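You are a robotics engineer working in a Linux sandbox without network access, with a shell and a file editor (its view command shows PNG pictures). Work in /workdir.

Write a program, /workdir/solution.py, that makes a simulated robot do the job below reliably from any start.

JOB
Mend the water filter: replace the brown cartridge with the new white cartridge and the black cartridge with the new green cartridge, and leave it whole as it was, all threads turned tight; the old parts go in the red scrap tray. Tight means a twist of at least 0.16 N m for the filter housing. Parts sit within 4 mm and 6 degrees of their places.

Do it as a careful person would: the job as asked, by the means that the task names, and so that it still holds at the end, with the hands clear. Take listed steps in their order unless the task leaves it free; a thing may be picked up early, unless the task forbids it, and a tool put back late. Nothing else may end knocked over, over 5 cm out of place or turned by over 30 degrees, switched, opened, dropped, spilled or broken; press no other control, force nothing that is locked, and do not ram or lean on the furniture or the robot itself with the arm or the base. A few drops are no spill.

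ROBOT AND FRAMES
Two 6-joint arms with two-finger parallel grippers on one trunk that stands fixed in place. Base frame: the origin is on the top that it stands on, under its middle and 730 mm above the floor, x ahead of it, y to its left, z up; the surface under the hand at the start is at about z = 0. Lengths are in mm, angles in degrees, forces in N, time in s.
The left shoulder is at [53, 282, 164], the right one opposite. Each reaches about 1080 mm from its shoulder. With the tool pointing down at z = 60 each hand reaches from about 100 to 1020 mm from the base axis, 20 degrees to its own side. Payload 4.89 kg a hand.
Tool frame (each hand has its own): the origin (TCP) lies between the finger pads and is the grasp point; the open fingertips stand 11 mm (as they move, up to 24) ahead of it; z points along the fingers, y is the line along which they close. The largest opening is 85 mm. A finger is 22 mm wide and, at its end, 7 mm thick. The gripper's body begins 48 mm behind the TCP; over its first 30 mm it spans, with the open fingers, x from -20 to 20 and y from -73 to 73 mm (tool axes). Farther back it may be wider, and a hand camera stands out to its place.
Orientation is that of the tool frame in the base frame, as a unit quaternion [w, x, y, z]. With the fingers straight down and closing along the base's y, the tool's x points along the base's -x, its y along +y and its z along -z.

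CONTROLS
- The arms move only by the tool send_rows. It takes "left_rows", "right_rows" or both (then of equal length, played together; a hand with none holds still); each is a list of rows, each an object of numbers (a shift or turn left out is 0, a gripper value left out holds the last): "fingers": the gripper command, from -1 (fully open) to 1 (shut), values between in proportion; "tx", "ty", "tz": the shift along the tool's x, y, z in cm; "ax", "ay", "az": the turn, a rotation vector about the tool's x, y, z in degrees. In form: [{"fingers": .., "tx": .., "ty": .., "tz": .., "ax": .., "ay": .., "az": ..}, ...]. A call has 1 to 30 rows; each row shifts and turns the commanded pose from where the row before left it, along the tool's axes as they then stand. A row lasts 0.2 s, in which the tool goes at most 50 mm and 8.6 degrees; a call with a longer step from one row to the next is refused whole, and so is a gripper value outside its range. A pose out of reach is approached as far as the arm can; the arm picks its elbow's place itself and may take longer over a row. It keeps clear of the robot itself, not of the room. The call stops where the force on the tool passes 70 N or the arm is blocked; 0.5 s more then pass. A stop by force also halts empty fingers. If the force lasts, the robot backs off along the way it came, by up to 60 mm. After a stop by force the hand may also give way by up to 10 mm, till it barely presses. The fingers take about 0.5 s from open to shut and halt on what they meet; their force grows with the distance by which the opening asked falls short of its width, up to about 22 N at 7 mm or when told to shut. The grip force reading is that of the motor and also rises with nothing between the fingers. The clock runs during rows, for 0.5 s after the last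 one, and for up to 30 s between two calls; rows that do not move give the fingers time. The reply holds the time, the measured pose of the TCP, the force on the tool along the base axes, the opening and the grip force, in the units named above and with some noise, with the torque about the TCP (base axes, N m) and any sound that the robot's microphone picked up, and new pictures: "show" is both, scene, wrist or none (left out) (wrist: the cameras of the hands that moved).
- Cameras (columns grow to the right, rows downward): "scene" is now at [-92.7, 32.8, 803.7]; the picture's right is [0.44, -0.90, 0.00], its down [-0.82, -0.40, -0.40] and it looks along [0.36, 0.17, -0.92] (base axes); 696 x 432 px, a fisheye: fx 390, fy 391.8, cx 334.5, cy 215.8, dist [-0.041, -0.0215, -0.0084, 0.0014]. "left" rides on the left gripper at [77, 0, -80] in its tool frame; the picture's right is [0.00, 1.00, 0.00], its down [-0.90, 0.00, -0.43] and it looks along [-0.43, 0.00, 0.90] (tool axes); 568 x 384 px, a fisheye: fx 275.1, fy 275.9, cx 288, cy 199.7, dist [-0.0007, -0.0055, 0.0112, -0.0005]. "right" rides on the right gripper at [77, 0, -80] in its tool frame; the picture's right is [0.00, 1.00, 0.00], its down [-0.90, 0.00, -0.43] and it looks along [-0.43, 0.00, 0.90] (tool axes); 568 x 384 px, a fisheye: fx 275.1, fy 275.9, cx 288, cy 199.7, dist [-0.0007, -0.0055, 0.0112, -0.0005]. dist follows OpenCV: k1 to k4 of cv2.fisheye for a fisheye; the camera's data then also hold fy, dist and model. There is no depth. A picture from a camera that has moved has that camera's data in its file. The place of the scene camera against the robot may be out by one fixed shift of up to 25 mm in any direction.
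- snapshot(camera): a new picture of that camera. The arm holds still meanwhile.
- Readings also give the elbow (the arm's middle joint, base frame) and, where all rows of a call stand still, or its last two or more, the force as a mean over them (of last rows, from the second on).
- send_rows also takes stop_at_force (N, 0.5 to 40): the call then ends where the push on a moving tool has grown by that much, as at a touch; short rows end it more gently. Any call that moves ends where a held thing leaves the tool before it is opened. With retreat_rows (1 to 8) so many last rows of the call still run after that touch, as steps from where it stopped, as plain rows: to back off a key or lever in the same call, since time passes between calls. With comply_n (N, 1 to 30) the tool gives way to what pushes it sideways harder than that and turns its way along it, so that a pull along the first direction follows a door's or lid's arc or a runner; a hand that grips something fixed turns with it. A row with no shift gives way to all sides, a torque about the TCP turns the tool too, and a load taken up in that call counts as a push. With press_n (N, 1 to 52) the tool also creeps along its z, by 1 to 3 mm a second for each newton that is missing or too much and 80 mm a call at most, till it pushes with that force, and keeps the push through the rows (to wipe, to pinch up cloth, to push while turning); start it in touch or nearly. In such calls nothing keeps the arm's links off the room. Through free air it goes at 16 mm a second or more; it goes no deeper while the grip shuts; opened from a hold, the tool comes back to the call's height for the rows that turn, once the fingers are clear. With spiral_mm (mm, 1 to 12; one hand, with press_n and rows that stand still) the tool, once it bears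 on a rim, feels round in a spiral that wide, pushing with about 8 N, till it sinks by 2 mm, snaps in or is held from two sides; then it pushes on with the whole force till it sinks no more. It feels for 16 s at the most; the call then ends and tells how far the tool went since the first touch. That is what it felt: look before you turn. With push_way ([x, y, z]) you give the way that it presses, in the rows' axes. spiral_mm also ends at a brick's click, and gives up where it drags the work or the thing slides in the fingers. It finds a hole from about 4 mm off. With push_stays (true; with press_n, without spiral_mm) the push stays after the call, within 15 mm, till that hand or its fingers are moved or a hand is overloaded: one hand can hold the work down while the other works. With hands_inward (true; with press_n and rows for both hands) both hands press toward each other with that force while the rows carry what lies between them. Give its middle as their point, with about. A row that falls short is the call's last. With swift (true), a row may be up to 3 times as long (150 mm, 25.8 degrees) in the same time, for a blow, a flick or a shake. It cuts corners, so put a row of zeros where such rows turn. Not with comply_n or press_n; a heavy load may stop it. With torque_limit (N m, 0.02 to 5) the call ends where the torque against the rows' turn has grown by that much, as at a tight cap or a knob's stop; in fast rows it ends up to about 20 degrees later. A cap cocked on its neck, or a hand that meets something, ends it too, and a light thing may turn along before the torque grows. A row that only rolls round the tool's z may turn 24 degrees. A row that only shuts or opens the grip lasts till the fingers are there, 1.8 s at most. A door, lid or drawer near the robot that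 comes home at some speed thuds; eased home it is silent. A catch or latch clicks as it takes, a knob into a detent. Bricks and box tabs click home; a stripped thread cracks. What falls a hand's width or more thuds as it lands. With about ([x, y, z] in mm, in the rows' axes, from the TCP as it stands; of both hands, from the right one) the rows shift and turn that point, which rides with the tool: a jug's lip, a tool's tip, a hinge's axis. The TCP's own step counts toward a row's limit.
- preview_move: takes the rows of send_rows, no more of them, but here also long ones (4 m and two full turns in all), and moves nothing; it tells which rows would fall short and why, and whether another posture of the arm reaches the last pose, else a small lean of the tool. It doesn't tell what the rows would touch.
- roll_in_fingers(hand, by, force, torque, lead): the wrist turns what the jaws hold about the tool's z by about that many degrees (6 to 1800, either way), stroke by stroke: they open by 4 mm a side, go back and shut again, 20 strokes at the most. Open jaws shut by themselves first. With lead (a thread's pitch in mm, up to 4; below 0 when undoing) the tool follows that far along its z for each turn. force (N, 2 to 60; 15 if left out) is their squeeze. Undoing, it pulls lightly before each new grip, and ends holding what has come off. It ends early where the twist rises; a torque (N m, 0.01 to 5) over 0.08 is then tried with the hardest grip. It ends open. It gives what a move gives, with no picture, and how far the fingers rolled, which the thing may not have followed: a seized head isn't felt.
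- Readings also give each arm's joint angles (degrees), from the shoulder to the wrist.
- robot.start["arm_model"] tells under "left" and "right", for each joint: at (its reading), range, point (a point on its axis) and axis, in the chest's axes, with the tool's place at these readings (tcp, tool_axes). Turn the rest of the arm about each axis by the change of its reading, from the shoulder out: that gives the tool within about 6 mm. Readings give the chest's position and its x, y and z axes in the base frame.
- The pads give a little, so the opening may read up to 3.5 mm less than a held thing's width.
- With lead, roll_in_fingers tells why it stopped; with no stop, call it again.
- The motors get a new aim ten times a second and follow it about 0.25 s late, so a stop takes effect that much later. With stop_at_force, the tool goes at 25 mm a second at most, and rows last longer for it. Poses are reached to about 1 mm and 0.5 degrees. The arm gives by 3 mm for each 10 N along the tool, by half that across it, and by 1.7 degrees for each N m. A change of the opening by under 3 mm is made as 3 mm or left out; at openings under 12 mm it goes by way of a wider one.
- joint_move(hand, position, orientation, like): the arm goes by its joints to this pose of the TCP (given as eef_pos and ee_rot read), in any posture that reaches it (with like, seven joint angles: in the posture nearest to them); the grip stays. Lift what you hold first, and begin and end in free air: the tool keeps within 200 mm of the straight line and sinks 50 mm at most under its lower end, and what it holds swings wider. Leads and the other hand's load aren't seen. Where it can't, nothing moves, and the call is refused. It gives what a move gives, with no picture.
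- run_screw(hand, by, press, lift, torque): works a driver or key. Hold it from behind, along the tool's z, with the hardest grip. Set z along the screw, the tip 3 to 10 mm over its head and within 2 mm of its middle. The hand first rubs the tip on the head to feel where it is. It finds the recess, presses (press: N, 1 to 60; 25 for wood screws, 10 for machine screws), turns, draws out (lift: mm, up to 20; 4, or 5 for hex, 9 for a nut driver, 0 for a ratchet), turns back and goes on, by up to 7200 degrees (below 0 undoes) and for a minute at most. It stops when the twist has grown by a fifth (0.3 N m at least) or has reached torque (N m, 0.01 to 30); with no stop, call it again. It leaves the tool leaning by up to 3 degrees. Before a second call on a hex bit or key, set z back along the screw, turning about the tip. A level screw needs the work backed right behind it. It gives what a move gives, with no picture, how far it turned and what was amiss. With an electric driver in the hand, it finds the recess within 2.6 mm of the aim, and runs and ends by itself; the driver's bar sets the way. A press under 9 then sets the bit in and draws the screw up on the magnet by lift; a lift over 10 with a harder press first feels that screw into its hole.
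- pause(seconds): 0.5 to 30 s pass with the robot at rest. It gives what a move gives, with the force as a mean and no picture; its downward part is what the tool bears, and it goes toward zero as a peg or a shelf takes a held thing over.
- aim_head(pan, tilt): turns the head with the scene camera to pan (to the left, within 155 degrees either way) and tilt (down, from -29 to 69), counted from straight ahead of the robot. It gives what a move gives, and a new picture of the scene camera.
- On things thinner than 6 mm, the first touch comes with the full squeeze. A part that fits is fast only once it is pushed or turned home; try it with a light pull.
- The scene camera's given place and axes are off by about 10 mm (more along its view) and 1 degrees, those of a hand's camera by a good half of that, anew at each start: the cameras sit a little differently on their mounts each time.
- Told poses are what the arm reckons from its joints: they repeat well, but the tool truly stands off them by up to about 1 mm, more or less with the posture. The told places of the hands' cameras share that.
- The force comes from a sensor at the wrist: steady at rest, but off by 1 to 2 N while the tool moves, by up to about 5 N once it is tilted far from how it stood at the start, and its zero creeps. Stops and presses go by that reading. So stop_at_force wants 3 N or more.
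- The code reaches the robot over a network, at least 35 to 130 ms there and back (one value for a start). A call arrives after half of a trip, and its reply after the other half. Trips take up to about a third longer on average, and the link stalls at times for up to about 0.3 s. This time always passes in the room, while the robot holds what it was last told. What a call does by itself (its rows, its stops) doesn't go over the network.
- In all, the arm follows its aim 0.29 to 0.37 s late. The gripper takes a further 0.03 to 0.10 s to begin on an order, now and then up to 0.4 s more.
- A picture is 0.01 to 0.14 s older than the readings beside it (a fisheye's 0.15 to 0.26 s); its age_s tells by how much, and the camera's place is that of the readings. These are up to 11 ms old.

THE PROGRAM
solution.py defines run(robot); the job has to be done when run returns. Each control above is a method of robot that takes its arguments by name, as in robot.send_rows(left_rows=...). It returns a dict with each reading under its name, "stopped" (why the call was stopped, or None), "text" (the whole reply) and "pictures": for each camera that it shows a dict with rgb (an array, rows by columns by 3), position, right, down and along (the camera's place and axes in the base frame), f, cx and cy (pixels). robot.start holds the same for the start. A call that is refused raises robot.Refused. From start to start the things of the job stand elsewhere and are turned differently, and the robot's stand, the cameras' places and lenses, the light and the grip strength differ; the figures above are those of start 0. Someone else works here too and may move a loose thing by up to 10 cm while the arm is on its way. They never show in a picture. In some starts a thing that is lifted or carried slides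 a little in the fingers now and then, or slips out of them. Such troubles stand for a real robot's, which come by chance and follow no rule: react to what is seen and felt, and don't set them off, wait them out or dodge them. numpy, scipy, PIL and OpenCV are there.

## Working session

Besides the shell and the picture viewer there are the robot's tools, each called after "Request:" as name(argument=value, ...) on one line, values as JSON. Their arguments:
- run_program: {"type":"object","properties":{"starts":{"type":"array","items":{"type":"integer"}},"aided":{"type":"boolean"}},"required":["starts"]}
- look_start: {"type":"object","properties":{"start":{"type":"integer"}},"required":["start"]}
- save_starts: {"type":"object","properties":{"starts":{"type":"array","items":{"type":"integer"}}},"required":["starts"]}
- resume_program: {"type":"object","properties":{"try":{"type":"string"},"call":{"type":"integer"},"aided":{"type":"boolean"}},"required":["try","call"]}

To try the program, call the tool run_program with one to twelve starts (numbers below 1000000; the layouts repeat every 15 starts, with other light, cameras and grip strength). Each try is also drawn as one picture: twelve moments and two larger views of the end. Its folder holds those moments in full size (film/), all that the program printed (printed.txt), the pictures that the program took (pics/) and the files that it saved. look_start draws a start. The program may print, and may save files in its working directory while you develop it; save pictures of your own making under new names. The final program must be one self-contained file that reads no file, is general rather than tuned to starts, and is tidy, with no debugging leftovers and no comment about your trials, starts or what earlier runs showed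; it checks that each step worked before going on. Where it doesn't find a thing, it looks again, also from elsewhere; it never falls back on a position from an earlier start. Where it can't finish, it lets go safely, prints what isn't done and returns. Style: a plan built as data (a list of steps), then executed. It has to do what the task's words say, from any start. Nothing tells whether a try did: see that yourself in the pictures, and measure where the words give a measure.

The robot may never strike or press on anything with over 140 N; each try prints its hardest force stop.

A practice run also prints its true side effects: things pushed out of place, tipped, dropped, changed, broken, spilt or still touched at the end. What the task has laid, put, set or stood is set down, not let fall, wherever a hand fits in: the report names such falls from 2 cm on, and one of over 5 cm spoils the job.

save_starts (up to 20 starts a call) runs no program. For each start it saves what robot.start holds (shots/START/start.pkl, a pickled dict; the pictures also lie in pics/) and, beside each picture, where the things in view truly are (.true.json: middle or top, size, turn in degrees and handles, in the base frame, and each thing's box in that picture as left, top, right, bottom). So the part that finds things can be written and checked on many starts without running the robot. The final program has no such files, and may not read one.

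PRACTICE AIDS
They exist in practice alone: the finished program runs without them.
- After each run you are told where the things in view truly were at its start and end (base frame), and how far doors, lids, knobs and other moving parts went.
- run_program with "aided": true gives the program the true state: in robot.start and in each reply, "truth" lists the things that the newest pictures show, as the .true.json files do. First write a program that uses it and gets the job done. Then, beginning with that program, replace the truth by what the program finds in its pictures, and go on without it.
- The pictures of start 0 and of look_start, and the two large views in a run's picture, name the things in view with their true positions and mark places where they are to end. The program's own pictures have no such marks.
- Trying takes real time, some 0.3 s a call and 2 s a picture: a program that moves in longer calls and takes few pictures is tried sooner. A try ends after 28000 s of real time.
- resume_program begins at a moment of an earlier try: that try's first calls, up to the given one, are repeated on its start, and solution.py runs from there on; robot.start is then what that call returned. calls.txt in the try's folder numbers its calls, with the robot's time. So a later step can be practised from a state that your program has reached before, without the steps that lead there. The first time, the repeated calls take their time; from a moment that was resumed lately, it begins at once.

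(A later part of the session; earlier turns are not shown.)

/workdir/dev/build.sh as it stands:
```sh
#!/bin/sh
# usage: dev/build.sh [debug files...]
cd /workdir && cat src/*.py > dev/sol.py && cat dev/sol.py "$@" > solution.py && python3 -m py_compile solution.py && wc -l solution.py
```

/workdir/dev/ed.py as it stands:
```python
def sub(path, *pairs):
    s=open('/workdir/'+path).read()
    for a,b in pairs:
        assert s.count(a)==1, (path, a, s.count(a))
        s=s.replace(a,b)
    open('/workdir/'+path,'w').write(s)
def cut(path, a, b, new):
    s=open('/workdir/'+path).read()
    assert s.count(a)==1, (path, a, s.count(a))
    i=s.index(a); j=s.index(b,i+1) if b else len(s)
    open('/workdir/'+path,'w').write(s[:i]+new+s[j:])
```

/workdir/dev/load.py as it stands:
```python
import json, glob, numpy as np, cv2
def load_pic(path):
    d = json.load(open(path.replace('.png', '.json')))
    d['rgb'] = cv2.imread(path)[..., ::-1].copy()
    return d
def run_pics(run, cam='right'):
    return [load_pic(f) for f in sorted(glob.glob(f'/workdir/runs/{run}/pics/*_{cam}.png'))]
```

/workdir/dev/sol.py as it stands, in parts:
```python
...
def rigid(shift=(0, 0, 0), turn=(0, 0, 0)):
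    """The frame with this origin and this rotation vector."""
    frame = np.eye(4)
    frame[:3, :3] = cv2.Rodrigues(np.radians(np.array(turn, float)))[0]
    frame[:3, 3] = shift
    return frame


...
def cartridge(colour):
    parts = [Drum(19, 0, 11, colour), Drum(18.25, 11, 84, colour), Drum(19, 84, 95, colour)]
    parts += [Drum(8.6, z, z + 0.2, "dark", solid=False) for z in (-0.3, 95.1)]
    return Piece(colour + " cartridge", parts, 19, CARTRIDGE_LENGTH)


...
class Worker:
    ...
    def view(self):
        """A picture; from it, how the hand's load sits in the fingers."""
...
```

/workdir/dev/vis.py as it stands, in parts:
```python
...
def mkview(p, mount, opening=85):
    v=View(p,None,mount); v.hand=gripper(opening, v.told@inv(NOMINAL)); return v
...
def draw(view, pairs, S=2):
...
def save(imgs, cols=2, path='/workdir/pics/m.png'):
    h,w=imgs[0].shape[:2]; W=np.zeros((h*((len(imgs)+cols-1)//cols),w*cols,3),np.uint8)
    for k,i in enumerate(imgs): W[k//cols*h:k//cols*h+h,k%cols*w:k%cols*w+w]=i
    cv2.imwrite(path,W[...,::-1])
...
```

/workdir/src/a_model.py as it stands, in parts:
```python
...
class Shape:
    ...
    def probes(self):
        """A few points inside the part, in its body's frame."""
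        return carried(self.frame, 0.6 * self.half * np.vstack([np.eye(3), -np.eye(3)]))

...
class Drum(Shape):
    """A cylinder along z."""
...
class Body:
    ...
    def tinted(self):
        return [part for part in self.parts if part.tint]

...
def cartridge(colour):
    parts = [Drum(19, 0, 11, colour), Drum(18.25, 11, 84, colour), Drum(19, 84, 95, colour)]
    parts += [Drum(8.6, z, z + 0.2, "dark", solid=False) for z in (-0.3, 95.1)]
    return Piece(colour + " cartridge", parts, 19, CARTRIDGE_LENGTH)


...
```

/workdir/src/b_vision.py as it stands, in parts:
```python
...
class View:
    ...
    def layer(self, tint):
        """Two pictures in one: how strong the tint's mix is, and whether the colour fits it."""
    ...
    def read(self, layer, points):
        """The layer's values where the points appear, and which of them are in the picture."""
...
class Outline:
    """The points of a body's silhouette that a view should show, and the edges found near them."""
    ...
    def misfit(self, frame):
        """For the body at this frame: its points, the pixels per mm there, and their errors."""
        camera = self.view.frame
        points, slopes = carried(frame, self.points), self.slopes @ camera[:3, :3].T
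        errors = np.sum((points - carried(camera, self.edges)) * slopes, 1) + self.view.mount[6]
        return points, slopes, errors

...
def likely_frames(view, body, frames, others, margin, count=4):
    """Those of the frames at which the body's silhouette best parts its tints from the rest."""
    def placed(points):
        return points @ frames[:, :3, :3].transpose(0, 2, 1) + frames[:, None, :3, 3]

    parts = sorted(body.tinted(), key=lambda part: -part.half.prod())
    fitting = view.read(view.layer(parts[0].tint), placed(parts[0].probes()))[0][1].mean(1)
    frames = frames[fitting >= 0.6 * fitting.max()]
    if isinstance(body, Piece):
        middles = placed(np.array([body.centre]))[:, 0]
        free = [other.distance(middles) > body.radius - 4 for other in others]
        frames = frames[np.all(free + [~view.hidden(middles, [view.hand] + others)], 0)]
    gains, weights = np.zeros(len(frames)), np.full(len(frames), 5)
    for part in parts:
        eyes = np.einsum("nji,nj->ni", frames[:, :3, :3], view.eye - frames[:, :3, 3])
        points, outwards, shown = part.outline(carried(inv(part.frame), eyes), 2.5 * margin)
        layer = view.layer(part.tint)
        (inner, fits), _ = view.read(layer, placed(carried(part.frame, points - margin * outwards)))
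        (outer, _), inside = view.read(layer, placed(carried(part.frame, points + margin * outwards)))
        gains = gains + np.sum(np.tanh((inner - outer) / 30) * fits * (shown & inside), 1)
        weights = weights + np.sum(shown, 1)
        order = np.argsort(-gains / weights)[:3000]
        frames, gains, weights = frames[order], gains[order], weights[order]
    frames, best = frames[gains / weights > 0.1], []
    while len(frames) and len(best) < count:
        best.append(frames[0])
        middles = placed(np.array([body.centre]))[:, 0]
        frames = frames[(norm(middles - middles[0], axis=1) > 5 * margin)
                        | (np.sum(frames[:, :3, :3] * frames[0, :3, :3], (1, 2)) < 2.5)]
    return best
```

```bash
cd /workdir/dev && cat > t_held.py <<'EOF'
from vis import *
mount=np.array([-2.82, -2.94, -6.38, -0.16, 0.17, 0.52, -0.37])
ims=[]
for n,op,c,mid in (('098',58,'white',(510,-181,59.5)),('105',58,'white',(510,-181,59.5)),('113',38,'white',(510,-181,84)),('116',38,'white',(475,-55,133))):
    p=load_pic(f'/workdir/runs/011_start1/pics/{n}_right.png'); v=mkview(p,mount,op)
    b=cartridge(c); b.frame=rigid(np.array(mid)-[0,0,47.5])
    ims.append(draw(v,[(b,[])],4)[100:1100,700:1600])
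save(ims,2)
EOF
python3 t_held.py; cat ../runs/011_start1/calls.txt | sed -n 90,120p | cut -c1-150
```

```text
90 173.2 s send_rows
91 174.3 s send_rows
92 175.3 s send_rows
93 178.4 s send_rows
94 180.1 s send_rows
95 181.8 s send_rows
96 183.1 s send_rows
97 184.1 s send_rows
98 185.2 s send_rows
99 187.8 s send_rows
100 189.1 s send_rows
101 190.4 s send_rows
102 191.5 s send_rows
103 192.6 s send_rows
104 194.8 s send_rows
105 196.1 s send_rows
106 197.4 s send_rows
107 198.5 s send_rows
108 199.6 s send_rows
109 200.5 s send_rows
110 201.4 s send_rows
111 203.4 s send_rows
112 204.7 s send_rows
113 206.6 s send_rows
114 207.6 s send_rows
115 208.7 s send_rows
116 210.4 s send_rows
117 214.1 s send_rows
```

View /workdir/pics/m.png

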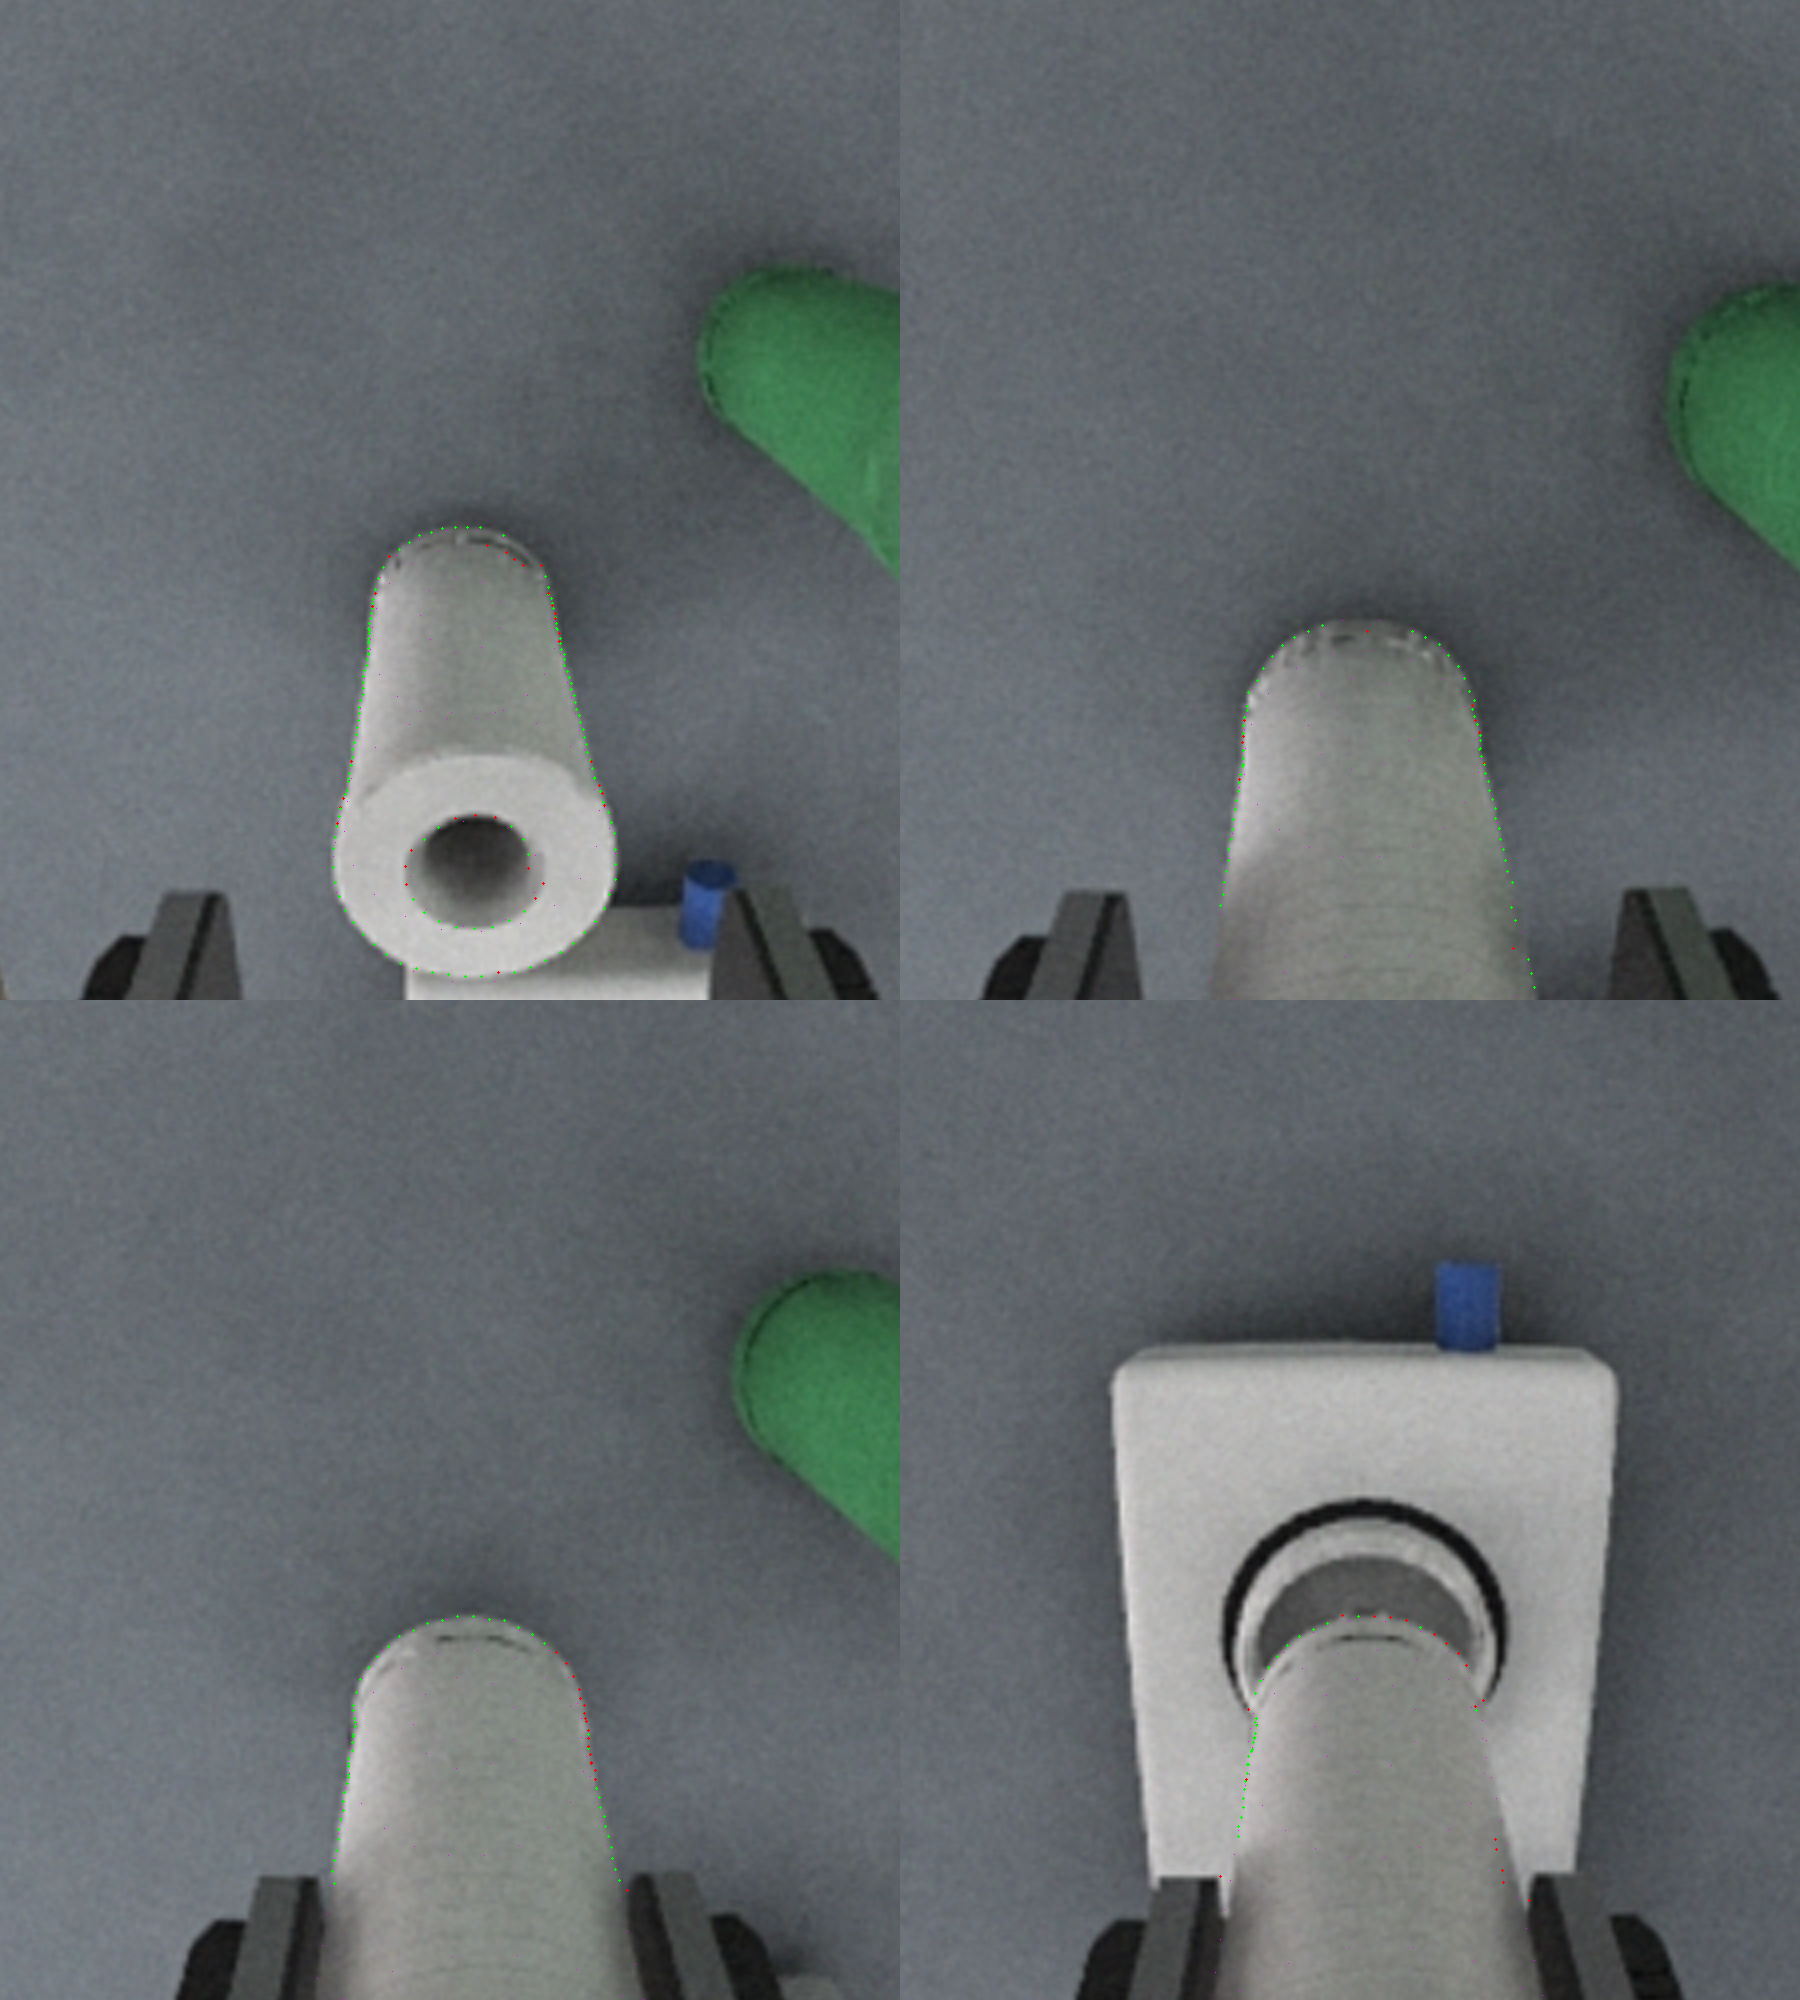

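```bash
cd /workdir/dev && cat > t_held.py <<'EOF'
from vis import *
mount=np.array([-2.82, -2.94, -6.38, -0.16, 0.17, 0.52, -0.37])
ims=[]
for n,op,c,mid in (('113',38,'white',(510,-181.5,84)),('085',38,'brown',(474,-55,142))):
    p=load_pic(f'/workdir/runs/011_start1/pics/{n}_right.png'); v=mkview(p,mount,op)
    b=cartridge(c); b.frame=rigid(np.array(mid)-[0,0,47.5])
    ims.append(draw(v,[(b,[])],3)[300:,450:1250])
for n in ('056','059'):
    p=load_pic(f'/workdir/runs/011_start1/pics/{n}_right.png'); v=mkview(p,mount,42)
    ims.append(draw(v,[],3)[300:,450:1250])
save(ims,2)
EOF
python3 t_held.py
```

```text
(no output)
```

View /workdir/pics/m.png

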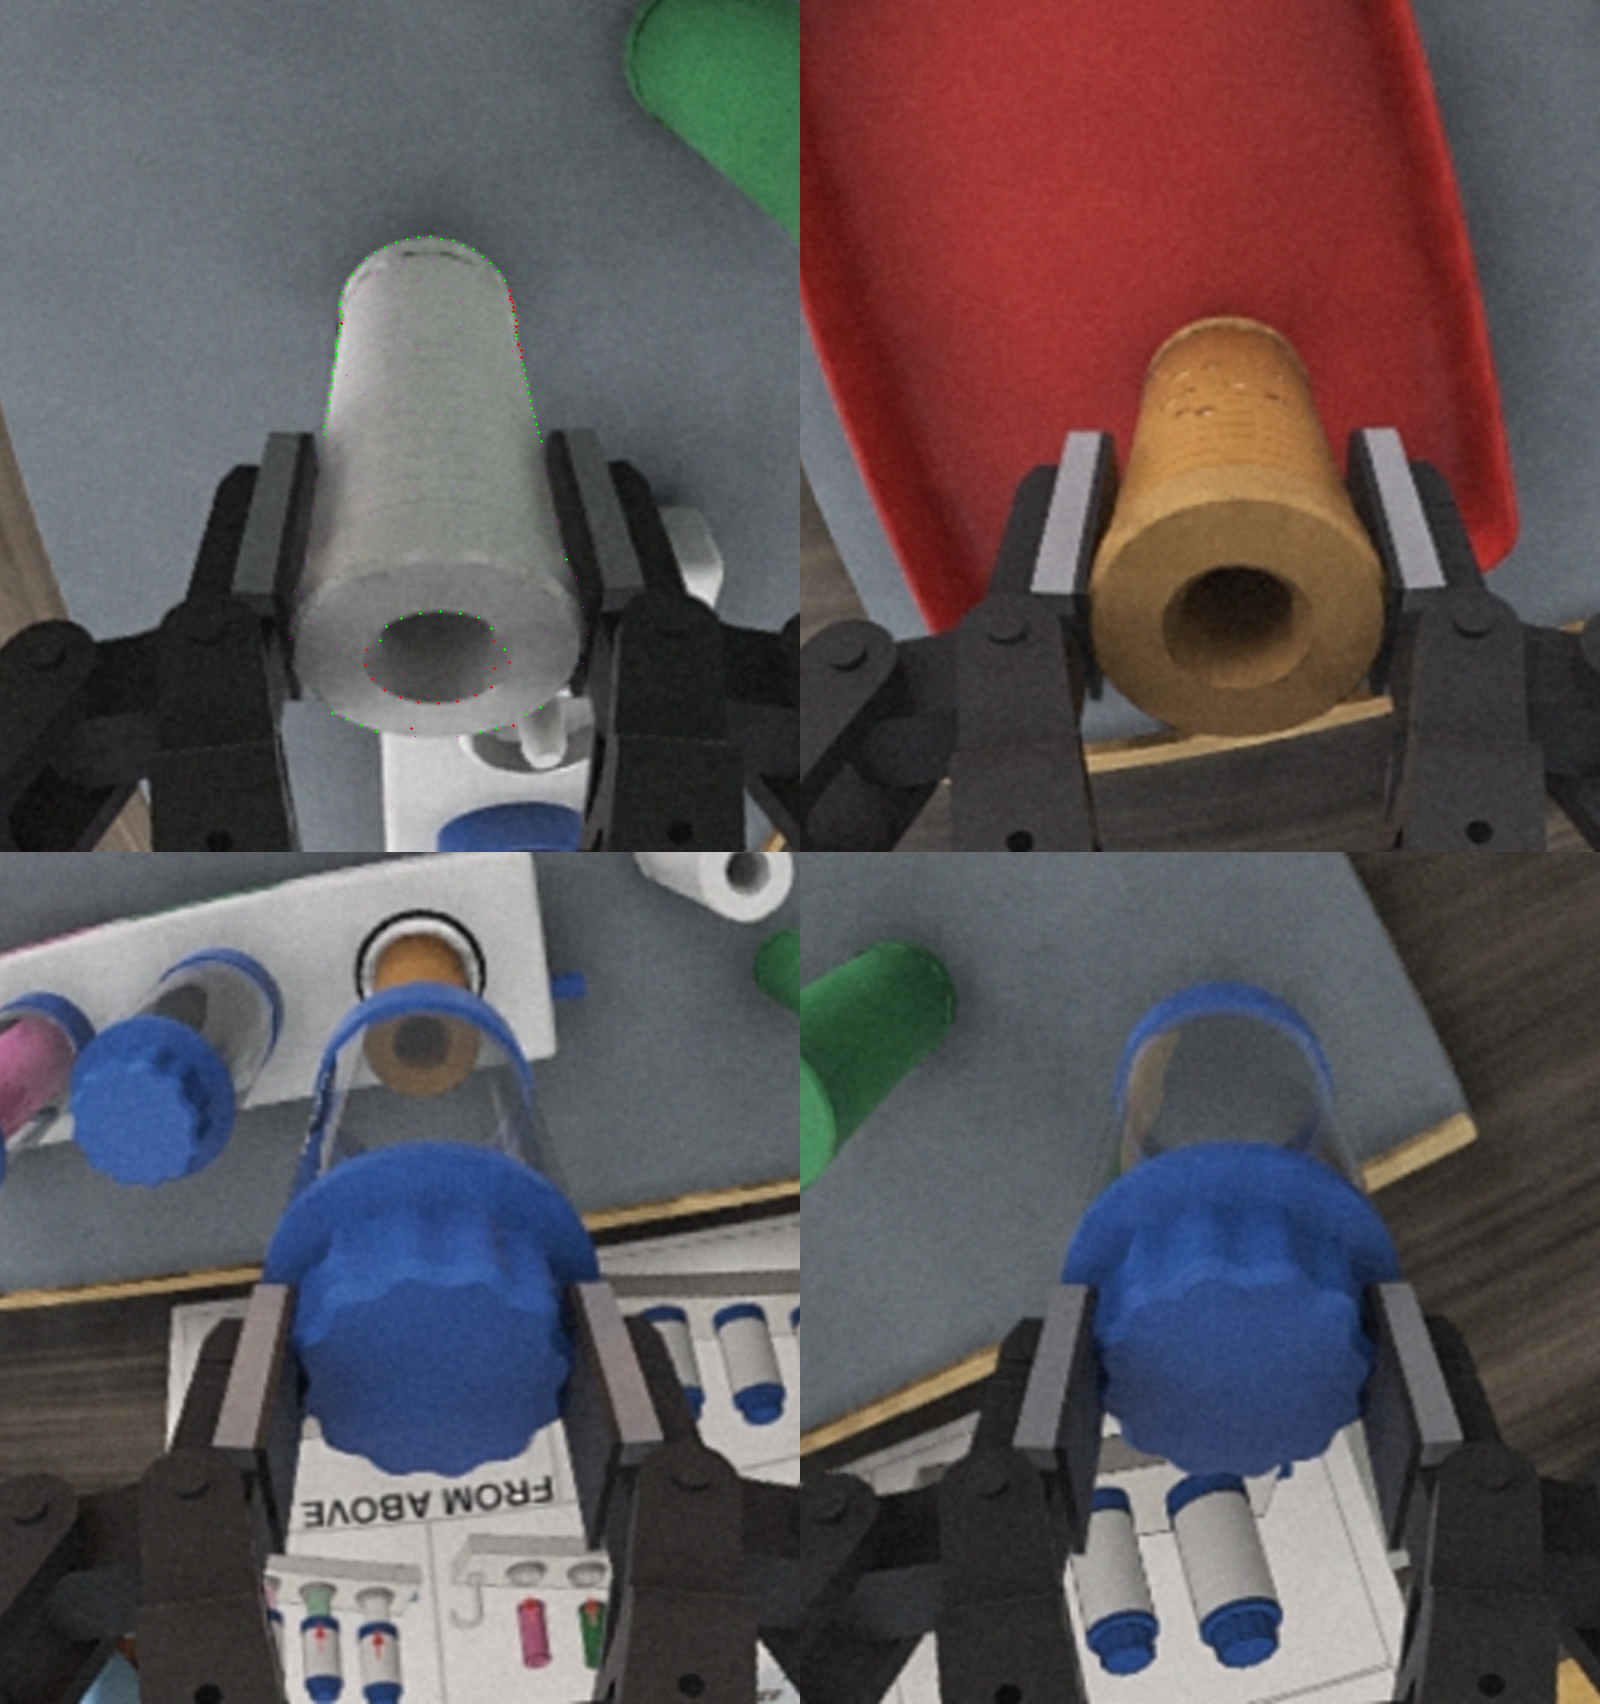

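```bash
cd /workdir/dev && cat > t_held.py <<'EOF'
from vis import *
mount=np.array([-2.82, -2.94, -6.38, -0.16, 0.17, 0.52, -0.37])
for n,op,c,mid in (('098',58,'white',(510,-181.8,59.5)),('105',58,'white',(510,-181.8,59.5)),('113',38,'white',(510.3,-181.4,83.8)),('073',58,'brown',(475,-55.8,95.5)),('076',58,'brown',(475,-55.8,95.5)),('081',38,'brown',(474.6,-55.5,141.6)),('094',58,'brown',(434.4,356,63.5))):
    p=load_pic(f'/workdir/runs/011_start1/pics/{n}_right.png'); v=mkview(p,mount,op)
    b=cartridge(c); b.frame=rigid(np.array(mid)-[0,0,47.5])
    o=Outline(v,b,[],4); P,S,e=o.misfit(b.frame); r=np.hypot(*o.points[:,:2].T); z=o.points[:,2]; mm=-(e-mount[6])/norm(S,axis=1)
    out=[]
    for name,m in (('bore',r<10),('toprim',(r>10)&(z>94.9)),('topcap',(r>18.9)&(z>84)&(z<94.9)),('flank',(r>10)&(r<18.5)),('botcap',(r>18.9)&(z>0.1)&(z<11.1)),('botrim',(r>10)&(z<0.1))):
        if m.sum(): out.append(f'{name} n{m.sum()} {np.mean(mm[m]):.2f}mm ({np.mean(-(e-mount[6])[m]):.2f}px)')
    print(n,c,' | '.join(out))
EOF
python3 t_held.py
```

```text
098 white bore n22 0.31mm (0.55px) | toprim n27 -0.05mm (-0.09px) | topcap n8 0.03mm (0.05px) | flank n65 0.24mm (0.34px) | botcap n15 0.10mm (0.12px) | botrim n21 -0.60mm (-0.73px)
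105 white bore n22 0.14mm (0.29px) | toprim n18 -0.04mm (-0.18px) | topcap n4 -1.03mm (-2.61px) | flank n47 0.06mm (0.05px) | botcap n14 -0.07mm (-0.11px) | botrim n18 -0.70mm (-1.09px)
113 white bore n22 0.30mm (0.70px) | toprim n9 0.10mm (0.24px) | flank n42 0.07mm (0.04px) | botcap n14 0.06mm (0.10px) | botrim n21 -0.05mm (-0.08px)
073 brown bore n22 0.08mm (0.13px) | toprim n29 0.01mm (0.01px) | topcap n8 -0.47mm (-0.83px) | flank n68 -0.00mm (-0.04px) | botcap n16 -0.21mm (-0.24px) | botrim n16 -0.27mm (-0.30px)
076 brown bore n22 0.08mm (0.18px) | toprim n28 0.14mm (0.31px) | topcap n8 -0.44mm (-1.12px) | flank n62 -0.25mm (-0.51px) | botcap n15 0.02mm (0.02px) | botrim n15 -0.87mm (-1.26px)
081 brown bore n22 0.46mm (1.19px) | toprim n13 -0.18mm (-0.44px) | topcap n1 -0.09mm (-0.23px) | flank n51 0.11mm (0.21px) | botcap n15 0.03mm (0.04px) | botrim n19 0.11mm (0.17px)
094 brown bore n22 -0.10mm (-0.17px) | toprim n29 -0.07mm (-0.12px) | topcap n8 -0.10mm (-0.17px) | flank n68 -0.01mm (-0.00px) | botcap n16 -0.33mm (-0.39px) | botrim n19 -0.01mm (-0.02px)
```

```bash
cd /workdir/dev && cat > /tmp/e1.py <<'EOF'
import sys; sys.path.insert(0,'/workdir/dev')
from ed import *
sub('src/a_model.py', ('Drum(8.6, z, z + 0.2','Drum(8.9, z, z + 0.2'))
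sub('src/b_vision.py', ('''    parts = sorted(body.tinted(), key=lambda part: -part.half.prod())
    fitting = view.read(view.layer(parts[0].tint), placed(parts[0].probes()))[0][1].mean(1)
    frames = frames[fitting >= 0.6 * fitting.max()]
''','''    parts = [part for part in body.tinted() if part.tint != "dark"]
    fitting = sum(view.read(view.layer(part.tint), placed(part.probes()))[0][1].mean(1) for part in parts)
    frames = frames[fitting >= 0.6 * fitting.max()]
'''),
('''        order = np.argsort(-gains / weights)[:3000]
        frames, gains, weights = frames[order], gains[order], weights[order]
    frames, best = frames[gains / weights > 0.1], []
''','''    scores = gains / weights
    frames, best = frames[np.argsort(-scores)[:np.sum(scores > 0.1)]], []
'''),
('''    gains, weights = np.zeros(len(frames)), np.full(len(frames), 5)
''','''    frames = frames[::1 + len(frames) // 8000]
    gains, weights = np.zeros(len(frames)), np.full(len(frames), 5)
'''))
EOF
python3 /tmp/e1.py && ./build.sh dev/debug.py && python3 t_vis.py 0 4 5 6 8 9 10 11 12 13 14 2>&1 | grep -v "^    colours\|^    board\|^    filter" | cut -c1-190
```

```text
1476 solution.py
0 ['filter True 0.6s', 'leaflet True 0.3s'] calib True [-0.16  3.93 -0.41 -0.18 -0.04  0.11 -0.35] 0.5s filter [0.25 0.28 0.  ] -0.25
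    scrap tray True 0.4s [1.86 0.12] -0.2 - 99:0.93(1.9) 69:0.91(1.8) 94:0.91(2.3) - 105:0.90(2.4) - 108:0.94(2.3) -
    leaflet True 0.4s [-0.86  0.46] -2.1 - 76:0.68(1.0) 84:0.67(2.3) - 49:0.91(2.3) 36:0.88(9.9) 44:0.84(2.1) 39:0.82(1.7) 48:0.89(1.6)
    white cartridge True 0.5s [-1.53  0.1 ] -0.0 107:0.88(0.7) 75:0.89(1.5) - 80:0.86(1.4) - 84:0.89(1.5) - - 90:0.83(0.4)
    green cartridge True 0.4s [-0.76  0.39] 0.0 124:0.91(1.5) 95:0.88(0.8) 92:0.89(0.8) 120:0.90(0.9) 43:0.86(1.1) 116:0.91(0.5) 82:0.88(1.1) 103:0.93(0.6) 109:0.85(1.3)
4 ['filter True 0.5s', 'leaflet True 0.2s'] calib True [ 3.08  5.93  4.42  0.43  0.11  0.21 -0.5 ] 0.5s filter [0.41 0.13 0.  ] -0.0
    scrap tray True 0.4s [0.75 0.28] -0.0 35:0.83(2.7) 100:0.93(0.8) 71:0.78(2.4) 93:0.91(1.2) - 106:0.88(1.2) - 104:0.92(1.5) -
    leaflet True 0.4s [-0.02  4.25] -4.6 - 75:0.76(4.3) 84:0.73(5.6) - 50:0.91(4.4) 30:0.86(6.2) 39:0.88(1.8) 28:0.85(4.3) 39:0.80(1.9)
    white cartridge True 0.6s [0.52 0.49] 0.0 111:0.78(1.7) 89:0.82(0.7) 92:0.91(0.3) 118:0.89(0.8) 79:0.86(0.3) 116:0.88(0.7) 26:0.79(0.8) 98:0.88(0.9) 102:0.84(2.4)
    green cartridge True 0.3s [0.46 0.47] 0.0 95:0.87(0.4) 66:0.86(0.7) - - 93:0.93(1.1) 82:0.90(0.7) 131:0.91(0.8) 97:0.91(0.8) 99:0.82(1.1)
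5 ['filter True 0.5s', 'leaflet True 0.2s'] calib True [  2.19  -0.79 -11.92   0.4   -0.17  -0.44  -0.38] 0.5s filter [-0.07  0.04  0.  ] 0.03
    scrap tray True 0.4s [-0.28  0.23] -0.1 43:0.84(0.7) 98:0.92(0.4) 83:0.87(1.5) 104:0.92(1.0) - 104:0.93(0.8) - 115:0.93(1.4) -
    leaflet True 0.4s [-1.44  4.18] -4.2 - 76:0.74(4.4) 85:0.70(4.6) - 50:0.89(8.3) 31:0.86(5.1) 43:0.90(4.1) 32:0.87(5.9) 62:0.91(3.9)
    white cartridge True 0.6s [-0.48  0.73] 0.0 95:0.81(0.7) 97:0.82(0.9) - 39:0.82(0.7) 83:0.87(0.3) 103:0.85(0.3) 131:0.88(0.4) 135:0.87(0.4) 94:0.85(0.6)
    green cartridge True 0.4s [-0.32  0.29] 0.0 119:0.86(0.6) 90:0.88(0.4) 106:0.89(0.2) 111:0.91(0.3) - 110:0.90(0.2) 25:0.75(0.6) 109:0.91(1.0) 106:0.84(0.3)
6 ['filter True 0.5s', 'leaflet True 0.2s'] calib True [ 2.95 -0.54  2.18  0.62  0.3   0.15 -0.49] 0.5s filter [-0.09  0.05  0.  ] 0.2
    scrap tray True 0.4s [-0.66  0.44] 0.2 75:0.93(1.8) 100:0.93(0.8) 75:0.75(3.5) 94:0.91(1.5) - 105:0.88(1.9) 43:0.78(3.5) 104:0.93(1.0) -
    leaflet True 0.4s [-1.01  3.92] -2.5 59:0.77(2.7) 75:0.74(4.0) 84:0.42(15.8) - 50:0.48(8.2) 27:0.58(16.1) 41:0.44(12.3) 32:0.34(14.6) 50:0.43(5.7)
    white cartridge True 0.5s [1.25 0.66] 0.0 88:0.69(1.3) 77:0.79(1.4) 37:0.74(1.6) 54:0.76(2.1) 28:0.61(2.5) 88:0.80(1.1) - 35:0.70(1.0) 88:0.76(0.8)
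    green cartridge True 0.3s [0.35 1.64] 0.0 86:0.89(0.7) 55:0.87(1.7) - 30:0.83(1.1) 93:0.92(1.3) 89:0.87(0.7) 131:0.85(1.1) 102:0.87(0.9) 99:0.88(0.4)
8 ['filter True 0.4s', 'leaflet True 0.2s'] calib True [-4.47 -0.05  4.89 -0.05 -0.23  0.12 -0.31] 0.4s filter [0.21 0.41 0.  ] -0.04
    scrap tray True 0.4s [0.61 0.88] 0.0 52:0.88(0.6) 100:0.92(1.1) 69:0.89(0.9) 83:0.88(0.7) - 103:0.83(2.2) 48:0.80(4.5) 107:0.92(1.6) -
    leaflet True 0.3s [-9.49 -7.2 ] 0.5 - 75:0.70(11.9) 84:0.69(4.0) - 52:0.91(4.2) 30:0.88(7.1) 38:0.87(1.9) 29:0.85(7.2) 55:0.93(1.4)
    white cartridge True 0.5s [ 1.64 -6.01] 0.0 97:0.76(6.0) 58:0.83(6.2) - 81:0.58(17.5) 90:0.58(18.1) 98:0.55(9.8) 32:0.83(5.4) 96:0.59(8.7) 99:0.71(3.2)
    green cartridge True 0.4s [3.13 3.12] -0.0 85:0.84(9.6) 99:0.69(4.4) 106:0.41(1.5) 74:0.63(11.7) 127:0.52(7.8) 85:0.68(10.1) 105:0.59(7.5) 157:0.61(0.3) 83:0.84(7.3)
9 ['filter True 0.5s', 'leaflet True 0.2s'] calib True [ -4.45  -0.83 -10.76  -0.57   0.35  -0.26  -0.28] 0.4s filter [0.25 0.23 0.  ] 0.02
    scrap tray True 0.3s [0.39 0.76] 0.1 - 97:0.93(0.9) 80:0.88(1.5) 100:0.92(0.2) - 105:0.93(1.5) - 111:0.92(1.4) -
    leaflet True 0.4s [-0.98 -0.51] 2.1 - 74:0.70(1.1) 84:0.67(1.9) - 46:0.90(2.5) 36:0.88(8.5) 38:0.88(1.8) 39:0.86(1.2) 42:0.89(1.1)
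    white cartridge True 0.5s [0.24 0.75] 0.0 126:0.87(0.4) 78:0.83(0.8) 45:0.86(0.1) 76:0.84(0.9) - 85:0.89(0.9) - 34:0.76(1.8) 87:0.87(0.6)
    green cartridge True 0.4s [0.37 0.49] 0.0 115:0.92(0.9) 100:0.90(0.6) - 51:0.88(1.5) 110:0.92(0.9) 96:0.89(0.8) 132:0.90(0.7) 141:0.91(0.7) 95:0.90(0.9)
10 ['filter True 0.5s', 'leaflet True 0.2s'] calib True [  4.95  -5.86 -16.98  -0.47  -0.05  -0.14  -0.39] 0.5s filter [0.39 0.49 0.  ] -0.06
    scrap tray True 0.4s [0.8  1.14] -0.1 46:0.87(1.3) 98:0.93(1.4) 94:0.85(2.2) 105:0.92(0.9) - 104:0.89(2.1) - 111:0.93(1.3) -
    leaflet True 0.3s [ -9.82 -20.37] -4.8 - 75:0.74(22.6) 86:0.87(7.6) - 58:0.91(8.0) 28:0.60(29.0) 44:0.74(21.2) 42:0.86(4.1) 76:0.58(21.1)
    white cartridge True 0.5s [0.39 0.9 ] 0.0 111:0.88(1.1) 84:0.73(1.0) 94:0.69(0.3) 103:0.62(1.2) 39:0.24(9.2) 105:0.68(0.7) - 102:0.71(0.7) 97:0.87(0.8)
    green cartridge True 0.4s [0.1  0.67] 0.0 66:0.76(0.6) 90:0.89(0.7) 96:0.90(0.4) 115:0.93(0.9) 67:0.88(1.0) 113:0.89(0.6) 94:0.90(0.8) 109:0.92(0.3) 104:0.84(0.8)
11 ['filter True 0.5s', 'leaflet True 0.2s'] calib True [-5.68 -6.16 -5.82 -0.25  0.05  0.14 -0.5 ] 0.5s filter [-0.71  0.52  0.  ] 0.05
    scrap tray True 0.4s [-1.03  1.43] -0.2 48:0.81(0.8) 98:0.93(1.8) 94:0.90(2.0) 94:0.90(1.3) - 104:0.79(4.4) 42:0.81(4.1) 115:0.94(0.8) -
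    leaflet True 0.4s [-2.34  4.03] -2.4 - 77:0.72(4.7) 85:0.72(5.9) - 57:0.83(7.7) 29:0.87(11.1) 36:0.88(5.4) 47:0.89(4.8) 73:0.89(4.8)
    white cartridge True 0.5s [-0.53  1.09] 0.0 91:0.78(1.4) 77:0.79(1.2) 42:0.75(0.9) 80:0.72(2.3) 33:0.66(2.1) 85:0.79(1.5) - - 90:0.84(0.8)
    green cartridge True 0.4s [-0.74  0.41] 0.0 79:0.74(1.1) 89:0.86(0.8) 104:0.86(1.0) 116:0.89(1.2) 49:0.89(0.9) 113:0.91(0.8) 58:0.82(1.4) 112:0.90(0.7) 106:0.82(0.7)
12 ['filter True 0.5s', 'leaflet True 0.2s'] calib True [-8.13 -4.1  19.11  0.14  0.68 -0.26 -0.44] 0.5s filter [0.14 0.03 0.  ] -0.01
    scrap tray True 0.4s [0.15 0.41] -0.1 33:0.82(2.9) 100:0.92(0.4) 69:0.90(0.8) 73:0.89(1.5) - 99:0.80(1.9) 60:0.87(5.0) 94:0.91(2.1) -
    leaflet True 0.3s [-6.01 -3.85] 4.4 - 74:0.75(7.1) 82:0.72(4.5) - 44:0.90(1.9) - 40:0.88(5.0) 66:0.78(3.4) 70:0.87(3.1)
    white cartridge True 0.5s [-0.18  0.35] 0.0 121:0.87(0.3) 92:0.84(0.4) 113:0.91(0.7) 110:0.90(0.4) 49:0.83(1.3) 114:0.88(0.3) - 116:0.88(1.0) 113:0.75(1.8)
    green cartridge True 0.4s [-0.18  0.63] 0.0 85:0.89(1.4) 97:0.88(0.7) 128:0.93(0.7) 164:0.92(0.3) 149:0.91(0.1) 120:0.90(0.5) 120:0.89(0.3) 109:0.90(0.5) 81:0.90(1.0)
13 ['filter True 0.5s', 'leaflet True 0.2s'] calib True [ 0.96 -2.44 -6.97  0.17 -0.12  0.09 -0.43] 0.5s filter [ 0.4 -0.3  0. ] 0.19
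    scrap tray True 0.4s [0.01 0.1 ] 0.1 50:0.87(3.1) 98:0.92(0.1) 82:0.78(2.2) 99:0.90(1.7) - 104:0.91(1.2) 28:0.74(6.4) 112:0.94(2.2) -
    leaflet True 0.4s [-2.84 -3.19] -1.8 - 75:0.72(4.3) 85:0.69(3.0) - 51:0.90(9.8) 27:0.82(3.8) 42:0.89(4.8) 37:0.88(6.3) 55:0.90(4.3)
    white cartridge True 0.5s [1.   0.46] 0.0 105:0.79(0.4) 86:0.80(1.1) 85:0.88(1.2) 104:0.84(1.6) 32:0.82(9.9) 103:0.88(1.6) - 107:0.89(2.5) 100:0.90(0.8)
    green cartridge True 0.3s [0.36 0.07] 0.0 97:0.88(0.6) 50:0.87(0.4) - 91:0.91(1.6) 57:0.87(1.9) 96:0.89(1.3) - 70:0.89(2.4) 97:0.86(0.8)
14 ['filter True 0.5s', 'leaflet True 0.2s'] calib True [ 0.63 -0.96 16.42  0.16  0.29 -0.02 -0.47] 0.5s filter [0.55 0.64 0.  ] 0.12
    scrap tray True 0.4s [0.32 2.17] -0.1 37:0.84(1.0) 100:0.91(2.2) 75:0.90(0.9) 81:0.82(0.6) - 101:0.83(2.2) 63:0.87(4.0) 97:0.92(0.8) -
    leaflet True 0.3s [-0.1  -2.12] 5.3 - 74:0.72(2.1) 83:0.70(2.9) - 50:0.91(4.3) - 39:0.89(1.8) 32:0.86(2.1) 57:0.74(2.0)
    white cartridge True 0.6s [0.72 0.59] 0.0 - 98:0.84(0.9) 95:0.83(1.3) 144:0.85(1.0) 91:0.69(1.0) 137:0.84(1.0) 149:0.89(0.7) 56:0.89(0.7) 101:0.80(1.4)
    green cartridge True 0.4s [1.02 0.96] 0.0 98:0.89(1.4) 80:0.93(1.4) - 81:0.90(1.8) 51:0.88(1.9) 90:0.88(1.5) - - 90:0.89(1.8)
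```

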